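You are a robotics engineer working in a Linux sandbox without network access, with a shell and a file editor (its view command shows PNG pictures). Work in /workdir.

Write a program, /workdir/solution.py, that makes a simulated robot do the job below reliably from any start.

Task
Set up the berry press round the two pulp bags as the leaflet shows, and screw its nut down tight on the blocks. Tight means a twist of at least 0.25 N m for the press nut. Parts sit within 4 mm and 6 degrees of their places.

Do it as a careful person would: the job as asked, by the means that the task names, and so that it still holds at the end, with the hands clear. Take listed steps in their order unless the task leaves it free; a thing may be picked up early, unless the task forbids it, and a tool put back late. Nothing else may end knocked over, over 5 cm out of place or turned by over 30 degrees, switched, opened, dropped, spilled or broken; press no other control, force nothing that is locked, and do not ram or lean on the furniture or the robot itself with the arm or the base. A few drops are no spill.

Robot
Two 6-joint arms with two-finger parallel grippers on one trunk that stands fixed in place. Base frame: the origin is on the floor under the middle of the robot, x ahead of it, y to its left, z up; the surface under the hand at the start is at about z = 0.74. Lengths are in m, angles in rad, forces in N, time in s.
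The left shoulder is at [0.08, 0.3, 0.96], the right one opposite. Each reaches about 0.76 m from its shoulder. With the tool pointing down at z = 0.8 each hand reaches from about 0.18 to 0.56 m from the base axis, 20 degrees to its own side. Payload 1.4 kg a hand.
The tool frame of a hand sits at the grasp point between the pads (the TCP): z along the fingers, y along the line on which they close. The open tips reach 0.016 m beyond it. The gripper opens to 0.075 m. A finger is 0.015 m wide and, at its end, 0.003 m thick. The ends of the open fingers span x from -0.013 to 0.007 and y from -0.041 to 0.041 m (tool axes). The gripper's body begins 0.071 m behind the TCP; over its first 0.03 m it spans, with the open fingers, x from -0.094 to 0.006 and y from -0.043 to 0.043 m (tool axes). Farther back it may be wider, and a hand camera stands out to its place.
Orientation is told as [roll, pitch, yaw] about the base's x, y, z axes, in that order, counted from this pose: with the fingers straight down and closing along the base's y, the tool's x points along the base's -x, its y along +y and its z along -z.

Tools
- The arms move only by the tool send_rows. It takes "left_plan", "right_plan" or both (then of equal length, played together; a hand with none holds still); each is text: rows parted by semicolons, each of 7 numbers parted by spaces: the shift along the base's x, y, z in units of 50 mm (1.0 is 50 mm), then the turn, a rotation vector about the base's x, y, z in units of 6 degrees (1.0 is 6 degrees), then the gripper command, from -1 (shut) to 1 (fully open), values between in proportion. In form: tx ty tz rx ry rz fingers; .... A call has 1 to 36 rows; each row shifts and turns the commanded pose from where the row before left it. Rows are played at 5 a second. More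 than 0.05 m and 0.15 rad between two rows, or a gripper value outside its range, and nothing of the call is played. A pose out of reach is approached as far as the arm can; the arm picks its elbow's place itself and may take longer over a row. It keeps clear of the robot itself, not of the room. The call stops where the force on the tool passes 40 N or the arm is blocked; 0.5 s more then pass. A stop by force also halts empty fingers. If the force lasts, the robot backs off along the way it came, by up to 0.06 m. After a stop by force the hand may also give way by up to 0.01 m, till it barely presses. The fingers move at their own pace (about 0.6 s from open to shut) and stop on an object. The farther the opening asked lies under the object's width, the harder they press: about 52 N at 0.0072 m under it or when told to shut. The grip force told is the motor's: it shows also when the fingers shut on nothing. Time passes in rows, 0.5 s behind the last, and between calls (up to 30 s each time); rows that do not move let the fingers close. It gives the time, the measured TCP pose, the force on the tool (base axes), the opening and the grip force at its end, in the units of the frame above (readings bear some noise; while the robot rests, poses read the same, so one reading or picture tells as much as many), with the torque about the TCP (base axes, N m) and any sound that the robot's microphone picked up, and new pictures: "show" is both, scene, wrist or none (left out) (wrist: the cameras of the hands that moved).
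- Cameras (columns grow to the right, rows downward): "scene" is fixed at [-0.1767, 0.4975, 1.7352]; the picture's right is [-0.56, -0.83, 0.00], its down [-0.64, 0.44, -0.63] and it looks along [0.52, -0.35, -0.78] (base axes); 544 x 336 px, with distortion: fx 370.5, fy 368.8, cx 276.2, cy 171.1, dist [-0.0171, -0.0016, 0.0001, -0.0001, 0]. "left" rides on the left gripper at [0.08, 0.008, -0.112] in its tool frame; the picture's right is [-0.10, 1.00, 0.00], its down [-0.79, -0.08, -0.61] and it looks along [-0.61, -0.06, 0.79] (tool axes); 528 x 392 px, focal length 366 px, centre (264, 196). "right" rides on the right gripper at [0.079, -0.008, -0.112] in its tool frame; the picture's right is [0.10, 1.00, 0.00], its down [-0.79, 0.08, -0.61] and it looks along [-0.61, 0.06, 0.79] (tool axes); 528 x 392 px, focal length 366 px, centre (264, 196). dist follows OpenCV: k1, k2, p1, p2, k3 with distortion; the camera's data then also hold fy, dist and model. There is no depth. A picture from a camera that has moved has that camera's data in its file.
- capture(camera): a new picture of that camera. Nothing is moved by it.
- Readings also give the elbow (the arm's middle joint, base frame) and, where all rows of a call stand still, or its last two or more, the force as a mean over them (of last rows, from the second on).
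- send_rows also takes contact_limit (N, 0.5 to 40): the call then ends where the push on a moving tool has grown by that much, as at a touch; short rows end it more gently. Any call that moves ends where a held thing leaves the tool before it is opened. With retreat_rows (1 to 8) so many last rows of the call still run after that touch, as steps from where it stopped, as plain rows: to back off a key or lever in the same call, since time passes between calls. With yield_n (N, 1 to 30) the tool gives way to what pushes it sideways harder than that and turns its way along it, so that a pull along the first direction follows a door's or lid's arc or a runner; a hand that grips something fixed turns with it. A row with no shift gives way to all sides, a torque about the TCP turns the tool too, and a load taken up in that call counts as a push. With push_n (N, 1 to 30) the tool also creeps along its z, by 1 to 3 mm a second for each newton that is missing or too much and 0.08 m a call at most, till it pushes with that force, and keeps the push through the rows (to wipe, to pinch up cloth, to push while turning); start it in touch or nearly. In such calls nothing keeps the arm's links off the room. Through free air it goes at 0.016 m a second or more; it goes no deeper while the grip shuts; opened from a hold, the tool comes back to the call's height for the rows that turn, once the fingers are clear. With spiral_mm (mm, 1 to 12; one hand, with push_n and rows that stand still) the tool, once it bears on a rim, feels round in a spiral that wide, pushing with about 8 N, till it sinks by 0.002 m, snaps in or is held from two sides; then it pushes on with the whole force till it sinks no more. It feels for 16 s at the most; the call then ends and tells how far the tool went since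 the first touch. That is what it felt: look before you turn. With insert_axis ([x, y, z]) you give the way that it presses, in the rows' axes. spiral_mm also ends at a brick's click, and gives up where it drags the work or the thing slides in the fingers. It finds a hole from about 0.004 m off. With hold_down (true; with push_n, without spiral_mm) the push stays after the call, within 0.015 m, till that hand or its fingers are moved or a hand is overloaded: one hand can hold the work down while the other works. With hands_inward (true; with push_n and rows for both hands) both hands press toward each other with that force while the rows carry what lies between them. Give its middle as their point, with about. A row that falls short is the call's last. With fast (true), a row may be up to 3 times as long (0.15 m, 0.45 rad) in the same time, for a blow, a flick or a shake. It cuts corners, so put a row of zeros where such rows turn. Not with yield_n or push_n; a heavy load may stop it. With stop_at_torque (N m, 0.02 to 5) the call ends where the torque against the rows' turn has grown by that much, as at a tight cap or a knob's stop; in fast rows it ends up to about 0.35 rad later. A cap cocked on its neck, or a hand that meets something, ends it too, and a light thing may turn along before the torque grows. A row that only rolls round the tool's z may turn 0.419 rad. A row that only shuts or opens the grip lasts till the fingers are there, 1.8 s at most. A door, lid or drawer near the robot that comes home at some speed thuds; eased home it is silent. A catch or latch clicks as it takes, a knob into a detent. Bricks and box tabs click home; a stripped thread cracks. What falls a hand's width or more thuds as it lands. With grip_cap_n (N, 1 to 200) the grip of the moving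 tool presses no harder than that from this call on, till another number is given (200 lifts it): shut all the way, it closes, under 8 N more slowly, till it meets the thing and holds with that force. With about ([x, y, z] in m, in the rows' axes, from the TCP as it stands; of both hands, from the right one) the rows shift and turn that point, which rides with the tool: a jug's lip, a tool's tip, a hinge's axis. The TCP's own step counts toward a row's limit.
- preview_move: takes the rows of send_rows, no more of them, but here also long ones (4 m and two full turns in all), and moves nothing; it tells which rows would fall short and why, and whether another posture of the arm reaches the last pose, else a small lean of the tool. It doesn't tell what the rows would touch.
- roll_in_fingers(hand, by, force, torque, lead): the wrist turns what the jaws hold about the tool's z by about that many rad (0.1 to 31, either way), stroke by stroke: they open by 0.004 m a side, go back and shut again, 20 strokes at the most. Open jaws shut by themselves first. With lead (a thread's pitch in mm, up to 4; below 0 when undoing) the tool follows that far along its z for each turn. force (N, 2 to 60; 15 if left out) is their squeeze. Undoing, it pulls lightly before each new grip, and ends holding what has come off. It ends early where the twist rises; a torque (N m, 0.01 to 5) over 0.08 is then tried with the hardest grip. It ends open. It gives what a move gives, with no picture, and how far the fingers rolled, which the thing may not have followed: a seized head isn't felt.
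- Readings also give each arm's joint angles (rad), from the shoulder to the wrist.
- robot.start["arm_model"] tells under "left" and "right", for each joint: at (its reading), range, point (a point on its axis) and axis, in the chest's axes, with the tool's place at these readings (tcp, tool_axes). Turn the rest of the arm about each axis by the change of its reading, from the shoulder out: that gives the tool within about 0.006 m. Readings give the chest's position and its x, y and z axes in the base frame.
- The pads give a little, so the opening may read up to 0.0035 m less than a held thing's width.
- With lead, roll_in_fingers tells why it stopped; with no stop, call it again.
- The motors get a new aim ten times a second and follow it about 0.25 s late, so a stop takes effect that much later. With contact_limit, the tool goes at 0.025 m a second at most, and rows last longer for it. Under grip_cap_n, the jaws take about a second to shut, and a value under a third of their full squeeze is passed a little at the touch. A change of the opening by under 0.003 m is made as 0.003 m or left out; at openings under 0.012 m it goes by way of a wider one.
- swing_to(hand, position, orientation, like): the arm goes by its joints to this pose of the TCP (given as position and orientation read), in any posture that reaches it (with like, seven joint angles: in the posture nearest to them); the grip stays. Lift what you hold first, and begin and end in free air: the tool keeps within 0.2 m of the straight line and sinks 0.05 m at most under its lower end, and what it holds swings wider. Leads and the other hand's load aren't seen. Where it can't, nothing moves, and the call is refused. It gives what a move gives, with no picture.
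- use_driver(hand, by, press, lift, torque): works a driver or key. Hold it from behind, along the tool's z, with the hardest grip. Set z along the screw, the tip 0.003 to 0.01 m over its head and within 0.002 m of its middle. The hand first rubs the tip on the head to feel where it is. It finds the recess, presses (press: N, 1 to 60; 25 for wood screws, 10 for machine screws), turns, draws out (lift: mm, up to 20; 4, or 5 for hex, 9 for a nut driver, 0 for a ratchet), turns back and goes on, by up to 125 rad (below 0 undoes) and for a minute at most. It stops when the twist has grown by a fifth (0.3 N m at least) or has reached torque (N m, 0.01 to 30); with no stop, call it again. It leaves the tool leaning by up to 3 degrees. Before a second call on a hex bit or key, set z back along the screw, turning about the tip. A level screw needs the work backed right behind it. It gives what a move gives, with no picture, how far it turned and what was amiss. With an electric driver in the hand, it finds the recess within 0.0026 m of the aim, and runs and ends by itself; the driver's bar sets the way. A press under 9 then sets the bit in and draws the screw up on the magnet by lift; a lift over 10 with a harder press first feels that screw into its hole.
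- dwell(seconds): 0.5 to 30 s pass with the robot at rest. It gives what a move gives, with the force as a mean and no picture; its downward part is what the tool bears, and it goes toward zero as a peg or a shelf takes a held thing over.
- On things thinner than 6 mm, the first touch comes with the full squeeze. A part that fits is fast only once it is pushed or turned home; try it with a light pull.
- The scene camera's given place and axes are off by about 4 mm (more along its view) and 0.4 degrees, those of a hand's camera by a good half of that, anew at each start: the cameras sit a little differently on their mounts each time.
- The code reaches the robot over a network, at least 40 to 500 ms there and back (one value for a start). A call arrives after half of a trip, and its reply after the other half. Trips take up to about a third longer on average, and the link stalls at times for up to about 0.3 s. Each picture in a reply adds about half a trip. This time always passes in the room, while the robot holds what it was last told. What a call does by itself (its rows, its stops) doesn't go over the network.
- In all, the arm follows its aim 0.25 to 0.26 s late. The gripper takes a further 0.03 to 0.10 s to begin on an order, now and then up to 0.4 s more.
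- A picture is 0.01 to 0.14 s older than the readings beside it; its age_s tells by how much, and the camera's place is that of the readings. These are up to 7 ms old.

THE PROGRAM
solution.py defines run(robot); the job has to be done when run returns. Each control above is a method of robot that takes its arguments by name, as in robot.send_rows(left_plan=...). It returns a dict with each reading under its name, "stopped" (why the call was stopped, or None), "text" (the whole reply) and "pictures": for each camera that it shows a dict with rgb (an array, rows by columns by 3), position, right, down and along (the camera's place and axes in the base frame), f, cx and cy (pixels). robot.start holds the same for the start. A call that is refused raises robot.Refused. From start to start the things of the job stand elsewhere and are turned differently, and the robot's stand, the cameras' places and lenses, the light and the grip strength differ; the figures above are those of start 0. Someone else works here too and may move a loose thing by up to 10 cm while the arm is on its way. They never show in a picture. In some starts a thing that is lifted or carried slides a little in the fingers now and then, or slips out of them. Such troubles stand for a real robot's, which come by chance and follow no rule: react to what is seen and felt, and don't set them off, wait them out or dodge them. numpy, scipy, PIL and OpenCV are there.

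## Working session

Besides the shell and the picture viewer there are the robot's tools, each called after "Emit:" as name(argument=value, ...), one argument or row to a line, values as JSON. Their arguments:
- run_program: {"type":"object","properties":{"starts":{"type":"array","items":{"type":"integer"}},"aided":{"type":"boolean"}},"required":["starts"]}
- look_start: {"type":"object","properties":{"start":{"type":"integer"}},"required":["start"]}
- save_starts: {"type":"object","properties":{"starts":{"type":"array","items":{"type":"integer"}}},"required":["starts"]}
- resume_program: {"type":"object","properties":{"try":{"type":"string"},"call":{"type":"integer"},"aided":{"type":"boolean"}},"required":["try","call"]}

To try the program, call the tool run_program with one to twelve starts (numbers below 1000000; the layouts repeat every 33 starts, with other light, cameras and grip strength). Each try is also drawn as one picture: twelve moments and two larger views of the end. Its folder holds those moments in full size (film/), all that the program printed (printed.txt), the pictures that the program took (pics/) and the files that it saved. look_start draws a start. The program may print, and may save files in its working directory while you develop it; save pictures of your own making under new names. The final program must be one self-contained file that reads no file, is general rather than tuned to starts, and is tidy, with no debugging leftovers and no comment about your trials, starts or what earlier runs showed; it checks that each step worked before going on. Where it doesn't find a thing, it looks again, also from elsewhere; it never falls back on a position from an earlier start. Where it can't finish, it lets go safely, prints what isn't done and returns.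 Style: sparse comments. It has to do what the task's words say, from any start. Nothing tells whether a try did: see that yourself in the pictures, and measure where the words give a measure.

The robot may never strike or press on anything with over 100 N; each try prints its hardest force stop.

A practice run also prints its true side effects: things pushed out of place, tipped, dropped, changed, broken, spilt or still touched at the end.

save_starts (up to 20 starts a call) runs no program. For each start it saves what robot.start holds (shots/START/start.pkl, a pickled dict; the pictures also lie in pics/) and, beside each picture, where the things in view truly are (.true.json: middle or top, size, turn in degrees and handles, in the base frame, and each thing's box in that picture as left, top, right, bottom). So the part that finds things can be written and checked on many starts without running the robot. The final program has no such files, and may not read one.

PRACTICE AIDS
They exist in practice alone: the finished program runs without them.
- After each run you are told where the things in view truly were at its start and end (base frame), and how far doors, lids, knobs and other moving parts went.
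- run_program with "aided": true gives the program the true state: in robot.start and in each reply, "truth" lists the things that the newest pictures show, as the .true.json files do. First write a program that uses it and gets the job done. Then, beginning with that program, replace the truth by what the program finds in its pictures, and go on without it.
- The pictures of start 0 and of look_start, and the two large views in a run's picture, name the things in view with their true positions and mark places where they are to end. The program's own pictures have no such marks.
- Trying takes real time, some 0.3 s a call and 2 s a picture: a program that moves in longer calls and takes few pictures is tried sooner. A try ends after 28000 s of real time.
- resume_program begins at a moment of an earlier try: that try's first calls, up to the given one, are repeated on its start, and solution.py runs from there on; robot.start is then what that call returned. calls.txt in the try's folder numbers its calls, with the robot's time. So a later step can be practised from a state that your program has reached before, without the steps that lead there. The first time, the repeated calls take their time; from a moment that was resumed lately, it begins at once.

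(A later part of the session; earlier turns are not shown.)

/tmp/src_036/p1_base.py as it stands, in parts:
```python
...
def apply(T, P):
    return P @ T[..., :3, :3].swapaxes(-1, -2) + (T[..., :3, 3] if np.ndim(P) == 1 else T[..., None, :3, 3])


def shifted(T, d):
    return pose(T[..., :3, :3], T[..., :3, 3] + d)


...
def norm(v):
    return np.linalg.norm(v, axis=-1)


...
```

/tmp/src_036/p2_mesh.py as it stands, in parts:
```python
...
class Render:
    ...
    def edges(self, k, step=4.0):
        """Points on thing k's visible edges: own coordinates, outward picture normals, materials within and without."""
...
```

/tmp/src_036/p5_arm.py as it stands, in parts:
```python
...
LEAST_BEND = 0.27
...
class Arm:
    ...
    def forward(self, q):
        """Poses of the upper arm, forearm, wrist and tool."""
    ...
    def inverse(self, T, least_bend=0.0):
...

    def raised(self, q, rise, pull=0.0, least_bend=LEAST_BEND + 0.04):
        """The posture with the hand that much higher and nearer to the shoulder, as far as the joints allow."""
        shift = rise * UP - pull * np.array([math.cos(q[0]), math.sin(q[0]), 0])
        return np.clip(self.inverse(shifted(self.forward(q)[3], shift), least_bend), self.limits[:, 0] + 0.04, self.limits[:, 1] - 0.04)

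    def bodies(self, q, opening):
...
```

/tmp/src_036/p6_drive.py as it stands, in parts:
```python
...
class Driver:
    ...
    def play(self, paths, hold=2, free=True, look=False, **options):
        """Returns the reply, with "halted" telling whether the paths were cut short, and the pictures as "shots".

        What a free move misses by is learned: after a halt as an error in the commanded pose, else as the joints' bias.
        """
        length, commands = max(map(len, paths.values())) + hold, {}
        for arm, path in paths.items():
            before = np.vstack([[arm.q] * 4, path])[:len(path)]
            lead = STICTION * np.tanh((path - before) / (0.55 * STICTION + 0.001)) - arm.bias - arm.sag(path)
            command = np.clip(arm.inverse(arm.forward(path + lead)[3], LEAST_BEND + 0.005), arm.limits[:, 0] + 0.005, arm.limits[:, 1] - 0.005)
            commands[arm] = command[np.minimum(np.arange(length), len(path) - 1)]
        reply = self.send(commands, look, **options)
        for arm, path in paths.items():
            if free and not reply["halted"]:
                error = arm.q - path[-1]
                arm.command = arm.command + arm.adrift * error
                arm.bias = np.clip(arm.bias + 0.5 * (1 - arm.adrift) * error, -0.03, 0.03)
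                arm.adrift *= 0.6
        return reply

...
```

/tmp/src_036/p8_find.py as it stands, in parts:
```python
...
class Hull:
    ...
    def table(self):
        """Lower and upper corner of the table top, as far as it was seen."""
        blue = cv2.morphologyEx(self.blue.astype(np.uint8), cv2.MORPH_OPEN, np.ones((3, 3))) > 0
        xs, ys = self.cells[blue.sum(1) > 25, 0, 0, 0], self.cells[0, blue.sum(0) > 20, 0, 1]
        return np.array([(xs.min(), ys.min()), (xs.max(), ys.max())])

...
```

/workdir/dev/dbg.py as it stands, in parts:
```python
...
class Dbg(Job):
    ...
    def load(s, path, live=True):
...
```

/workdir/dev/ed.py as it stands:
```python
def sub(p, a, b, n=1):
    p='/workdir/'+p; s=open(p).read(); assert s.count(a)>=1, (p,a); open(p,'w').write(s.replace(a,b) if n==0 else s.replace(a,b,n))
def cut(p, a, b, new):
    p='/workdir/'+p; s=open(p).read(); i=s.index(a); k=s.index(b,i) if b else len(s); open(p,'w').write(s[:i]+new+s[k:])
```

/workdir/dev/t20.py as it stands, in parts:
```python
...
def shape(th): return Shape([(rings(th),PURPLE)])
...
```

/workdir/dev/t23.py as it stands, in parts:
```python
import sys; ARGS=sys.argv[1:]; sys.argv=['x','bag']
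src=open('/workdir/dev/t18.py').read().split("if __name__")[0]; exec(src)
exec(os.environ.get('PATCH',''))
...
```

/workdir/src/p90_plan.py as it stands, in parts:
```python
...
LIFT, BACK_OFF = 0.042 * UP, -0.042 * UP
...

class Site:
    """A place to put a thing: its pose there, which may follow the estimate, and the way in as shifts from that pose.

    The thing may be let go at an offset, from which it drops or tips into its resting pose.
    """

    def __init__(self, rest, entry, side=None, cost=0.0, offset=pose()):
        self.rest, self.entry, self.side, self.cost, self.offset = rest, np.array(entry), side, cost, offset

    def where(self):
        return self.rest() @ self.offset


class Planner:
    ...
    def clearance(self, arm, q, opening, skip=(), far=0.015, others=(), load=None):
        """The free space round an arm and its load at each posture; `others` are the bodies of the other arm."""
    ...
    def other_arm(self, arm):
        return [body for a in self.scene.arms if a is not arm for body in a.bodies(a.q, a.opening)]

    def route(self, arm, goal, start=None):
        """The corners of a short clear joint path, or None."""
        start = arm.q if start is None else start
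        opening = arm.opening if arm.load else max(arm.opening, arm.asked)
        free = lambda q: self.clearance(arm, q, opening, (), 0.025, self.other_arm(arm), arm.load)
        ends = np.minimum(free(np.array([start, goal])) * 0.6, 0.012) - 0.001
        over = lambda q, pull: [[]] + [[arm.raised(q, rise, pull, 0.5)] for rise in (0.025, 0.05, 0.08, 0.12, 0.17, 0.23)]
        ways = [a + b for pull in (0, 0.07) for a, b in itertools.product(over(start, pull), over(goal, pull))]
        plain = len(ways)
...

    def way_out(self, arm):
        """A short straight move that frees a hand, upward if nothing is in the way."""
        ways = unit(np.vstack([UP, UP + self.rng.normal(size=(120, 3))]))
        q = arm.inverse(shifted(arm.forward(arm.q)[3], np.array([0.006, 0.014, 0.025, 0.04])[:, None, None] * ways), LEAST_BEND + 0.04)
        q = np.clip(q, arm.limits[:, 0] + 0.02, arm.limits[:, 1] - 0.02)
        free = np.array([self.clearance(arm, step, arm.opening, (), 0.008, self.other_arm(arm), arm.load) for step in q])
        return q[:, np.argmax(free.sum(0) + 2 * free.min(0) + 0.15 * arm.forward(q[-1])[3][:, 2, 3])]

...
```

```bash
cd /workdir && export OMP_NUM_THREADS=1 OPENBLAS_NUM_THREADS=1 && python3 - <<'E'
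import sys; sys.path.insert(0,'/workdir/dev')
from ed import *
cut('src/p90_plan.py','    def route(self','    def way_out(self','''    def burden(self, arm, way):
        """The length of a joint path, and more where a load would fall far or near an open edge of the table."""
        if not arm.load:
            return mileage(way)[-1]
        x, y, z = apply(arm.load.where(points_on(way, np.linspace(0, mileage(way)[-1], 12))), arm.load.shape.centre).T
        edge = np.minimum(x - self.scene.table[0, 0], self.scene.table[1, 1] - y)
        return mileage(way)[-1] + 3 * np.mean((z - TABLE) * (1 + 3 * np.exp(-edge / 0.06)))

    def route(self, arm, goal):
        """The corners of a short clear joint path, or None."""
        opening = arm.opening if arm.load else max(arm.opening, arm.asked)
        free = lambda q: self.clearance(arm, q, opening, (), 0.025, self.other_arm(arm), arm.load)
        ends = np.minimum(free(np.array([arm.q, goal])) * 0.6, 0.012) - 0.001

        def clear(way, margin):
            length = mileage(way)[-1]
            for step in (0.045, 0.009):
                at = np.arange(step / 2, length, step)
                needed = np.minimum(np.minimum(ends[0] + 0.15 * at, ends[1] + 0.15 * (length - at)), margin)
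                if len(at) and (free(points_on(way, at)) < needed).any():
                    return False
            return True

        over = lambda q, pull: [[]] + [[arm.raised(q, rise, pull, 0.5)] for rise in (0.025, 0.05, 0.08, 0.12, 0.17, 0.23)]
        ways = [(0, a + b) for pull in (0, 0.07) for a, b in itertools.product(over(arm.q, pull), over(goal, pull))]
        for _ in range(150):
            via = [arm.raised(arm.q + (goal - arm.q) * t, self.rng.uniform(0, 0.22), self.rng.uniform(-0.04, 0.16), 0.6)
                   for t in (0, self.rng.uniform(0.2, 0.8), 1)]
            ways.append((0.1, arm.limited(via + self.rng.normal(0, 0.06, (3, 6)))[self.rng.random(3) < 0.7]))
        ways = [(handicap, np.array([arm.q, *via, goal])) for handicap, via in ways]
        ways.sort(key=lambda way: way[0] + self.burden(arm, way[1]))
        for margin, (_, way) in itertools.product((0.02, 0.008), ways):
            if clear(way, margin):
                return (self.lowered(arm, way, lambda way: clear(way, 0.024)) if arm.load else way)[1:]
        return None

    def lowered(self, arm, way, clear):
        """Bends a path, stretch by stretch, so that it carries a load lower and farther from the table's edges."""
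        for _ in range(int(500 * min(mileage(way)[-1], 0.5))):
            bent = points_on(way, np.linspace(0, mileage(way)[-1], 9))
            share = np.maximum(1 - np.abs(np.arange(7) - self.rng.uniform(0, 6)) / self.rng.uniform(1, 4), 0)
            tools = shifted(arm.forward(bent[1:-1])[3], np.outer(share, self.rng.normal(-0.01 * UP, 0.02)))
            bent[1:-1][share > 0] = arm.limited(arm.inverse(tools, 0.4))[share > 0]
            if self.burden(arm, bent) < self.burden(arm, way) - 0.002 and clear(bent):
                way = bent
        return way

''')
sub('src/p90_plan.py','''class Site:''','''def mileage(way):
    """About how far the hand has gone at each corner of a joint path."""
    return np.r_[0, np.cumsum(norm(np.diff(way, axis=0) * (0.5, 0.5, 0.35, 0.2, 0.15, 0.08)) + 1e-9)]


def points_on(way, at):
    along = mileage(way)
    return np.array([np.interp(at, along, column) for column in way.T]).T


class Site:''')
sub('src/p5_arm.py','''        return np.clip(self.inverse(shifted(self.forward(q)[3], shift), least_bend), self.limits[:, 0] + 0.04, self.limits[:, 1] - 0.04)
''','''        return self.limited(self.inverse(shifted(self.forward(q)[3], shift), least_bend))
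''')
sub('src/p5_arm.py','''    def raised(self''','''    def limited(self, q, slack=0.04):
        return np.clip(q, self.limits[:, 0] + slack, self.limits[:, 1] - slack)

    def raised(self''')
sub('src/p6_drive.py','''np.clip(arm.inverse(arm.forward(path + lead)[3], LEAST_BEND + 0.005), arm.limits[:, 0] + 0.005, arm.limits[:, 1] - 0.005)''','''arm.limited(arm.inverse(arm.forward(path + lead)[3], LEAST_BEND + 0.005), 0.005)''')
sub('src/p90_plan.py','''        q = np.clip(q, arm.limits[:, 0] + 0.02, arm.limits[:, 1] - 0.02)
''','''        q = arm.limited(q, 0.02)
''')
E
(timeout 560 python3 dev/t23.py 036_start13  > /tmp/a.txt 2>&1 & V=1 timeout 560 python3 dev/t23.py 036_start176 036_start153 036_start134 > /tmp/b.txt 2>&1; wait); cat /tmp/a.txt /tmp/b.txt
```

```text
bag 14 mean,max,end,rows,time,edge,clear [ 85.7 118.4  78.1  20.3   1.9 227.8  27.3]
half 9 mean,max,end,rows,time,edge,clear [ 73.5 108.4  76.1  25.7   4.4 222.5  30.6]
staple 7 mean,max,end,rows,time,edge,clear [103.2 146.9 136.9  17.1   2.2 137.7  25.7]
board 9 mean,max,end,rows,time,edge,clear [ 89.9 145.8 118.1  22.6   1.9 118.7  33.2]
block 6 mean,max,end,rows,time,edge,clear [121.8 211.3 170.7  34.7   2.2 139.1  37.5]
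nut 3 mean,max,end,rows,time,edge,clear [156.2 221.9 217.9  23.    2.8 104.2  30.1]
134 bag 2 [45 65 70 77 88 94] 1.1s
134 bag 8 [39 33 28 26 27 28 29 30 31 32 33 35 40 42] 0.7s
134 bag 8 [ 41  34  27  25  27  34  44  55  69  78  89 101 106 103  92] 2.5s
134 bag 1 [95] 0.3s
134 half 8 [43 58 62 61 62 60 60 60 64 70 80 80 77 76 62 49 42] 13.4s
134 half 8 [ 43  45  53  63  72  79  86  92 100 107 113 109  87] 2.8s
134 half 8 [ 42  45  63  89 121 154 186 202 204 193 159 121  89] 5.8s
153 bag 8 [ 44  58  81 112 142 173 201 219 218 196 163 125  93] 3.6s
153 bag 3 [ 46  81 121 140 160 180 199 219 239 233 193 152 111  91] 3.4s
153 half 8 [40 39 34 39 53 66 72 77 80] 1.1s
153 half 8 [39 36 35 35 36 42 48 54 57 62 69 75 78 79] 1.6s
153 staple 8 [ 46  46  45  47  59  82  97 110 126 136] 3.0s
153 staple 8 [139 156 165 166 165 162 155 140] 1.9s
153 staple 8 [ 47  56  52  47  53  61  79 106 124 133 135] 3.5s
153 board 8 [ 41  35  38  46  56  85 119 149 157 153] 2.6s
153 board 8 [40 37 33 30 29 27 26 25 25 25 24 24 24 26 28 32 38 41] 0.8s
153 board 8 [ 42  40  43  51  68  87 110 136 163 194 218 231 215 174 153] 3.2s
153 block 8 [ 41  35  29  28  26  25  27  35  55  81 111 135 158 165 168 170] 1.8s
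153 block 8 [170] 0.3s
153 block 8 [ 41  44  47  45  43  41  39  38  37  38  42  46  51  68  88 107 124 141 147 154 161 167 169 171 172 172] 2.2s
153 nut 8 [ 40  54  75 106 136 163 187 204 215 218] 3.1s
176 bag 2 [46 67 73 80 88 92] 0.8s
176 bag 2 [47 83 82 73 66 59 53 47 41 36 31 27 23 21 21 21 24 28 33 40 44] 1.0s
176 bag 8 [35 28 46 64 72 76 81 85 91 94] 1.1s
176 half 8 [42 71 81 72 76] 1.1s
176 half 8 [40 40 38 31 25 24 24 27 31 36 41 47 54 62 70 76] 2.3s
176 staple 8 [ 43  44  51  57  93 119 143 162 161 152 141] 2.5s
176 staple 8 [ 44  46  40  30  67 102 128 135] 1.5s
176 board 8 [ 43  40  45  63  94 129 151 154 153] 2.5s
176 board 8 [39 34 30 30 30 32 34 34 35 35 34 33 31 30 30 31 33 37 40] 0.5s
176 board 8 [ 40  31  26  27  42  62  91 122 151 180 198 217 211 195 163] 2.1s
176 block 8 [ 30  21  32  48  78 111 143 171 186 190 174] 1.9s
176 block 8 [ 41  47  67  88 110 134 152 171 187 204 214 220 228 191 171] 1.8s
176 nut 8 [ 46  74  98 117 136 146 157 171 185 200 216 232 230 218] 1.7s
bag 9 mean,max,end,rows,time,edge,clear [ 83.5 120.9  81.4  21.6   1.6 204.8  28.5]
half 7 mean,max,end,rows,time,edge,clear [ 71.1 103.5  74.7  24.4   4.  217.   30.4]
staple 5 mean,max,end,rows,time,edge,clear [ 99.9 147.4 136.7  18.6   2.5  79.3  26.7]
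board 6 mean,max,end,rows,time,edge,clear [ 83.6 140.9 116.9  28.2   1.9  97.1  31.9]
block 5 mean,max,end,rows,time,edge,clear [121.2 187.4 171.7  27.    1.6 203.4  28.4]
nut 2 mean,max,end,rows,time,edge,clear [152.7 229.6 218.6  23.5   2.4  90.4  29.6]
```

```bash
cd /workdir && export OMP_NUM_THREADS=1 OPENBLAS_NUM_THREADS=1 && python3 - <<'E'
import sys; sys.path.insert(0,'/workdir/dev')
from ed import *
cut('src/p90_plan.py','        x, y, z = apply(arm.load.where(','    def route(self','''        P = apply(arm.load.where(points_on(way, np.linspace(0, mileage(way)[-1], 12))), arm.load.shape.probes)
        (x, y, _), height = P.mean(1).T, P[..., 2].min(1) - TABLE
        edge = np.minimum(x - self.scene.table[0, 0], self.scene.table[1, 1] - y)
        return mileage(way)[-1] + 3 * np.mean((LIFT[2] + np.abs(height - LIFT[2])) * (1 + 3 * np.exp(-edge / 0.06)))

''')
E
(timeout 560 python3 dev/t23.py 036_start13  > /tmp/a.txt 2>&1 & V=1 timeout 560 python3 dev/t23.py 036_start176 036_start153 > /tmp/b.txt 2>&1; wait); cat /tmp/a.txt /tmp/b.txt
```

```text
bag 14 mean,max,end,rows,time,edge,clear [ 89.2 120.3  78.1  20.4   2.  227.3  29. ]
half 9 mean,max,end,rows,time,edge,clear [ 73.5 105.9  76.1  25.4   4.6 224.   33.5]
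staple 7 mean,max,end,rows,time,edge,clear [103.4 146.9 136.9  17.1   2.2 137.7  25.9]
board 9 mean,max,end,rows,time,edge,clear [ 92.7 144.8 118.1  22.3   1.9 119.2  35.6]
block 6 mean,max,end,rows,time,edge,clear [122.6 212.8 170.7  34.7   2.1 138.9  38.3]
nut 3 mean,max,end,rows,time,edge,clear [157.7 222.5 217.9  23.    3.1 104.5  28.6]
153 bag 8 [ 44  58  81 112 142 173 201 219 218 196 163 125  93] 4.7s
153 bag 3 [ 46  81 121 140 160 180 199 219 239 233 193 152 111  91] 3.6s
153 half 8 [40 44 37 39 53 66 72 77 80] 1.0s
153 half 8 [39 36 36 38 42 47 52 56 61 66 71 76 78 79] 1.6s
153 staple 8 [ 46  46  45  47  59  85  98 111 126 136] 2.6s
153 staple 8 [139 156 165 166 165 162 155 140] 2.0s
153 staple 8 [ 46  52  48  40  47  71  94 115 130 134] 2.3s
153 board 8 [ 43  50  60  76  99 123 142 153 155 153] 2.6s
153 board 8 [41 41 40 40 40 40 40 40 40 41 42 43 43 42 39 40 41 41] 0.6s
153 board 8 [ 42  40  43  51  68  87 110 136 163 194 218 231 215 174 153] 3.0s
153 block 8 [ 42  42  41  40  38  38  46  58  74  99 124 147 164 167 169] 1.5s
153 block 8 [170] 0.4s
153 block 8 [ 40  39  37  35  34  33  32  31  32  36  39  48  58  76 100 117 130 142 150 157 163 170 171 172 172 172] 2.1s
153 nut 8 [ 40  54  75 106 136 163 187 204 215 218] 3.2s
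176 bag 2 [46 67 73 80 88 92] 0.8s
176 bag 8 [40 39 40 39 38 37 36 36 37 39 40 40 41 40 40 42 45 47 47 44] 0.8s
176 bag 8 [41 48 59 66 72 76 81 85 91 94] 1.1s
176 half 8 [42 71 81 72 76] 1.3s
176 half 8 [41 43 43 42 40 40 40 41 42 44 47 51 57 66 74 76] 2.1s
176 staple 8 [ 44  52  61  63  99 121 144 162 160 152 141] 2.5s
176 staple 8 [ 44  44  39  51  85 117 133] 1.6s
176 board 8 [ 44  46  45  54  78 111 137 150 154 153] 2.5s
176 board 8 [40 40 41 41 41 42 42 42 42 42 42 41 41 41 40 40 40 40 41] 0.5s
176 board 8 [ 40  36  32  34  45  63  89 118 147 176 197 218 211 194 163] 2.3s
176 block 8 [ 34  35  42  48  76 111 144 171 186 190 174] 1.9s
176 block 8 [ 41  47  67  88 110 134 152 171 187 204 214 220 228 191 171] 1.9s
176 nut 8 [ 46  74  98 117 136 146 157 171 185 200 216 232 230 218] 1.9s
bag 5 mean,max,end,rows,time,edge,clear [ 97.7 141.7  82.1  24.4   2.2 198.   32.9]
half 4 mean,max,end,rows,time,edge,clear [ 58.3  79.8  78.8  21.5   1.5 252.9  32.9]
staple 5 mean,max,end,rows,time,edge,clear [101.2 147.3 136.7  18.2   2.2  79.2  26.6]
board 6 mean,max,end,rows,time,edge,clear [ 89.5 141.7 116.9  28.3   1.9  96.6  38.7]
block 5 mean,max,end,rows,time,edge,clear [123.3 187.5 171.7  26.8   1.6 202.5  30.9]
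nut 2 mean,max,end,rows,time,edge,clear [152.7 229.6 218.6  23.5   2.6  90.4  29.6]
```

```bash
cd /workdir && cat src/p8_find.py
```

```text
# ---------------------------------------------------------------- finding things

# how each kind may lie on the table (a turn, in degrees), the usual way first
RESTS = dict(bag=[(0, 0, 0), (0, -90, 0), (0, 90, 0)], half=[(0, 0, 0), (0, 90, 0), (0, -90, 0), (0, 180, 0)],
             staple=[(90, 0, 0), (180, 0, 0), (0, 90, 0)], nut=[(0, 0, 0), (180, 0, 0), (119.5, 0, 0)],
             board=[(0, 0, 0), (0, 180, 0), (0, 133, 0), (0, -126, 0), (0, -90, 0)])
NO_GUESS, SURE = (0.45, None, None), 0.56


def rests_of(kind):
    """The poses in which a thing lies still, with its middle over the origin."""
    shape, rests = SHAPES[kind], []
    for R in rot(np.multiply(RESTS.get(kind, [(0, 0, 0)]), DEG)):
        low = (shape.verts @ R[2]).min() if R[2, 2] < 0.9 else 0
        rests.append(pose(R, -np.r_[R[:2] @ shape.centre, low]))
    return rests


def upset(kind, up):
    """How far a thing is turned from its usual rest, if `up` is the upward direction in its own frame."""
    alike = up @ rests_of(kind)[0][2, :3]
    if kind in ("staple", "block"):
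        alike = norm(up[..., 1:]) if kind == "block" else np.abs(alike)
    return np.arccos(np.clip(alike, -1, 1))


def tipping(kind):
    """For all upward directions (a tree): the height of a thing's balance point, and how upset it may end if let go."""
    shape, n = SHAPES[kind], np.arange(4000) + 0.5
    z, turns = 1 - 2 * n / len(n), n * math.pi * (3 - math.sqrt(5))
    ups = cKDTree(np.c_[np.sqrt(1 - z * z) * np.cos(turns), np.sqrt(1 - z * z) * np.sin(turns), z])
    height, near = ((shape.balance - shape.verts) @ ups.data.T).max(0), ups.query(ups.data, 30)[1]
    end = near[np.arange(len(n)), height[near[:, :12]].argmin(1)]
    for _ in range(8):
        end = end[end]
    return ups, height, upset(kind, ups.data[end])[near].max(1)


def random_turns(rng, count):
    return Rotation.from_quat(rng.normal(size=(count, 4))).as_matrix()


def template(kind, rest, fine=False):
    """Points just inside and just outside a thing in pose `rest`, their materials, and weights that reward a match."""
    shape, rng = SHAPES[kind], np.random.default_rng(0)
    P, N, stuff = shape.cloud(shape.radius / 14)
    margin = shape.radius / 6 if fine else 0.011
    inner, outer = apply(rest, P - 0.002 * N), apply(rest, P + margin * N)
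    wanted = lambda points: fine | (stuff < UNSEEN) & (points[:, 2] > -0.002) & (points[:, 2] < 0.094)
    free = shape.distance(P + margin * N, 0.02) > 0.72 * margin
    a, b = (rng.permutation(np.flatnonzero(m))[:130] for m in (wanted(inner), wanted(outer) & free))
    weight = np.r_[np.full(len(a), 1 / len(a)), np.full(len(b), -0.8 / len(b))].astype(np.float32)
    return np.vstack([inner[a], outer[b]]), np.minimum(np.r_[stuff[a], stuff[b]], UNSEEN), weight


class Hull:
    """For each small cell and each material, how well the pictures agree that an unknown thing has it there.

    Steel has no colour of its own: the last channel stands for anything greyish.
    """

    def __init__(self, scene, shots, corner=(0.14, -0.75, TABLE + 0.002), step=(0.005, 0.005, 0.01), count=(175, 300, 10), foreign=()):
        alike, veto = np.eye(8, dtype=np.float32), np.full((8, 8), 0.25, np.float32)
        alike[DARK:, UNSEEN], veto[list(foreign)], veto[BLUE] = 1, 0.7, 0.85
        veto *= 1 - alike
        self.corner, self.step = np.array(corner), np.broadcast_to(step, 3)
        self.cells = self.corner + self.step * np.moveaxis(np.indices(count), 0, -1)
        cells = self.cells.reshape(count[0], -1, 3).astype(np.float32)
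        support, allowed = np.zeros(cells.shape[:2] + (8,), np.float32), np.ones(cells.shape[:2] + (8,), np.float32)
        for shot in shots:
            render = scene.render(shot)
            C = apply(inv(shot.eye).astype(np.float32), cells)
            at = shot.view.project(C).astype(np.float32)
            owner, stuff = render.thing[render.face], render.stuff[render.face][..., None]
            hidden = cv2.dilate((owner >= len(scene.things)).astype(np.uint8), np.ones((13, 13)))
            known = cv2.dilate(((stuff == range(8)) | (stuff == WHITE)).astype(np.uint8), np.ones((7, 7))) * (np.arange(8) != BLUE)
            visible = cv2.remap(render.near, at, None, cv2.INTER_NEAREST) * (C[..., 2] - 0.004) < 1
            sample = lambda image: visible[..., None] * np.dstack(
                [cv2.remap(cv2.blur(image[..., k:k + 4], (3, 3)), at, None, cv2.INTER_LINEAR) for k in (0, 4)])
            chance = shot.view.chance * (1 - hidden[..., None])
            support += sample(chance * (1 - known)) @ alike
            allowed *= 1 - sample(chance) @ veto
        self.value = (allowed * np.minimum(support / 1.5, 1)).reshape(count + (8,))
        self.blue = support.reshape(self.value.shape)[:, :, 0, BLUE] > 0.8

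    def table(self):
        """Lower and upper corner of the table top, as far as it was seen."""
        blue = cv2.morphologyEx(self.blue.astype(np.uint8), cv2.MORPH_OPEN, np.ones((3, 3))) > 0
        xs, ys = self.cells[blue.sum(1) > 25, 0, 0, 0], self.cells[0, blue.sum(0) > 20, 0, 1]
        return np.array([(xs.min(), ys.min()), (xs.max(), ys.max())])

    def clear(self, shape, T):
        near = norm(self.cells - apply(T, shape.centre)) < shape.radius + 0.01
        near[near] = shape.distance(apply(inv(T), self.cells[near]), 0.02) < 0.012
        self.value[near] *= 0.1

    def lying(self, kind, rest, area, count, spacing=10):
        """The best poses for a kind of thing that lies on the table as in pose `rest`, with its middle in `area`."""
        shape, (points, stuff, weight) = SHAPES[kind], template(kind, rest)
        pad = int(shape.radius / self.step[0]) + 4
        value = np.pad(self.value, ((pad, pad), (pad, pad), (0, 0), (0, 0)))
        busy = cv2.blur(self.value[..., np.bincount(stuff).argmax()].max(2), (pad, pad)) > 0.06
        xy = self.cells[:, :, 0, :2]
        spots = np.argwhere(busy & ((xy > area[0]) & (xy < area[1])).all(-1) & (np.indices(busy.shape).sum(0) % 2 == 0))
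        if not len(spots):
            return []
        yaws, strides = np.arange(0, 360, spacing) * DEG, np.array(value.strides) // 4
        first = (spots + pad) @ strides[:2]
        cells = np.round(np.maximum(apply(flat(0, 0, 0, yaws), points) / self.step, (-999, -999, 0))).astype(int)
        scores = np.array([value.ravel()[first[:, None] + offsets] @ weight for offsets in cells @ strides[:3] + stuff])
        found, period = [], math.pi if kind in ("block", "nut", "holder", "loaded_holder") and not lean_of(rest) else 2 * math.pi
        while len(found) < count and scores.max() > 0.08:
            i, j = np.unravel_index(scores.argmax(), scores.shape)
            found.append(flat(*xy[tuple(spots[j])], TABLE, yaws[i]) @ rest)
            alike = np.abs((yaws - yaws[i] + period / 2) % period - period / 2) < 16 * DEG
            scores[np.ix_(alike, norm(spots - spots[j]) * self.step[0] < 0.3 * shape.radius)] = -1
        return found

    def lumps(self, kind, area):
        """The places within `area` that hold most of a thing's chief material."""
        shape, xy = SHAPES[kind], self.cells[..., :2]
        value = self.value[..., np.bincount(template(kind, pose())[1]).argmax()] * ((xy > area[0]) & (xy < area[1])).all(-1)
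        density = gaussian_filter(value ** 2, 0.35 * shape.radius / self.step, mode="constant")
        least = 0.25 * density.max()
        while density.max() > least:
            point = self.cells[np.unravel_index(density.argmax(), density.shape)]
            density[norm(self.cells - point) < 1.5 * shape.radius] = 0
            yield point

    def depth(self, things):
        """How deep each cell lies in the table or in one of some things."""
        clouds = [(t.where(), *t.shape.cloud(0.003)[:2]) for t in things]
        P, N = np.vstack([apply(T, P) for T, P, _ in clouds]), np.vstack([N @ T[:3, :3].T for T, _, N in clouds])
        distance, k = cKDTree(P).query(self.cells, eps=0.2, distance_upper_bound=0.015)
        k = np.minimum(k, len(P) - 1)
        return np.maximum(((P[k] - self.cells) * N[k]).sum(-1) * np.isfinite(distance), TABLE - self.cells[..., 2])

    def tumbled(self, kind, point, things, count):
        """The best poses, at any attitude, for a kind of thing near a point. Many random guesses climb side by side."""
        shape, rng = SHAPES[kind], np.random.default_rng(0)
        points, stuff, weight = template(kind, pose(p=-shape.centre), True)
        overlap = np.clip(self.depth(things) / 0.002 - 0.5, 0, 2)

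        def score(T):
            i = np.round((apply(T, points) - self.corner) / self.step).astype(int)
            i = np.moveaxis(np.clip(i, 0, np.array(self.value.shape[:3]) - 1), -1, 0)
            return self.value[(*i, stuff)] @ weight - overlap[tuple(i)] @ np.maximum(weight, 0)

        T = pose(random_turns(rng, 3000), point + rng.normal(0, 0.25 * shape.radius, (3000, 3)))
        scores = score(T)
        for size in np.geomspace(0.35, 0.05, 60):
            tried = nudged(T, rng.normal(0, size, (len(T), 6)) * np.repeat([0.45 * shape.radius, 1], 3))
            new = score(tried)
            T[new > scores], scores = tried[new > scores], np.maximum(new, scores)
            keep = np.argsort(-scores)[:int(0.965 * len(T))]
            T, scores = T[keep], scores[keep]
        found = []
        while len(T) and len(found) < count:
            found.append(T[0] @ pose(p=-shape.centre))
            T = T[norm(gap(T[0], T) / np.repeat([0.3 * shape.radius, 20 * DEG], 3)) > 1]
        return found


def best_shots(shots, shape, T, count):
    """The pictures that show most of a thing."""
    points, shares = apply(T, shape.cloud(shape.radius / 4)[0]), []
    for shot in shots:
        C = apply(inv(shot.eye), points)
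        pix = shot.view.project(C)
        hidden = np.abs(pix[:, 0] - shot.view.cx) < pix[:, 1] - 130
        shares.append((shot.view.inside(pix) & ~hidden & (pix[:, 1] < 335)).mean() * min(1, 0.4 / norm(C).mean()) ** 0.5)
    return [shots[i] for i in np.argsort(shares)[::-1][:count] if shares[i] > 0.1]


def trial(scene, shots, kind, T, cov=STANDING):
    """Fits a thing from a guess, without keeping it. Returns how well it sits in the pictures, and its pose."""
    state, fits = scene.state(), []
    thing = scene.add(kind, T, cov)
    for shot in best_shots(shots, thing.shape, T, 4):
        eye = shot.eye
        fits.append(scene.observe(shot, [thing])[thing])
        shot.eye = eye
        if len(fits) == 2 and not any(fit.good for fit in fits) and any(fit.bad for fit in fits):
            break
    T = thing.T
    scene.restore(state)
    counts = np.array([min(fit.count, 60) for fit in fits])
    return counts @ np.array([fit.edges * min(1, fit.colour / 0.6) for fit in fits]) / (counts.sum() + 8), T


def recalibrate(scene, shots):
    """Works the pictures through from scratch, starting at the present estimate."""
    scene.P = block_diag(np.diag(np.tile(CALIBRATION_SPREAD, 2) ** 2) * 0.3, *[FITTED] * len(scene.things))
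    press = scene.things[0]
    ordered = best_shots(shots, press.shape, press.T, len(shots))
    for shot in ordered + [s for s in shots if s not in ordered]:
        scene.observe(shot)


def find_press(scene, shots):
    found = Hull(scene, shots).lying("press", pose(), [(0.3, -0.4), (0.8, 0.4)], 1, 360)
    if found:
        press = scene.add("press", found[0], spread((15, 15, 0.2), (0.2, 0.2, 8)))
        for shot in best_shots(shots, press.shape, press.T, len(shots)):
            scene.observe(shot)
        recalibrate(scene, shots)
        for shot in shots:
            scene.render(shot)


def best_guess(scene, shots, kind, guesses, cov):
    """Tries some poses for one more thing of a kind. Returns the best score, with its pose and the covariance."""
    best = NO_GUESS
    for T in guesses:
        if best[0] < 0.68 and all(norm(t.middle() - apply(T, t.shape.centre)) > 0.015 for t in scene.of(kind)):
            best = better(best, (*trial(scene, shots, kind, T, cov), cov))
    return best


def guess_lying(scene, shots, hull, kind, hints):
    """The best guess among some hinted poses and, failing those, the poses in which a thing can lie on the table."""
    best = best_guess(scene, shots, kind, hints, TUMBLED if kind != "staple" else spread(2, 2))
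    for rest in rests_of(kind):
        if best[0] < SURE:
            cov = TUMBLED if lean_of(rest) else STANDING * (4 if kind == "leaflet" else 1)
            guesses = hull.lying(kind, rest, scene.table + [[0.01], [-0.01]], 12)
            best = better(best, best_guess(scene, shots, kind, guesses, cov))
    return best


def guess_tumbled(scene, shots, close_ups, kind, point):
    """The best guess for a thing that is near a point, however it leans."""
    size = SHAPES[kind].radius
    hull = Hull(scene, close_ups + shots * (len(close_ups) < 3), point - 2 * size, size / 14, (56, 56, 56), set(range(DARK)) - set(SHAPES[kind].stuff))
    best = best_guess(scene, close_ups, kind, hull.tumbled(kind, point, scene.things, 40), spread(60 * size, 8))
    return best if best is NO_GUESS else better(best, best_guess(scene, close_ups, kind, [best[1]], best[2]))


def count_staves(scene, shots):
    """A basket half looks much the same when it is turned by one stave, so the neighbouring poses are tried too."""
    for half in [half for half in scene.of("half") if not half.side]:
        scene.things.remove(half)
        tried = [trial(scene, shots, "half", half.T @ flat(0, 0, 0, k * (STAVES[1] - STAVES[0]) * DEG), FITTED) for k in (0, -1, 1)]
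        scene.things.append(half)
        score, T = better(*tried)
        if score > tried[0][0] + 0.03:
            scene.put(half, T, FITTED)
```

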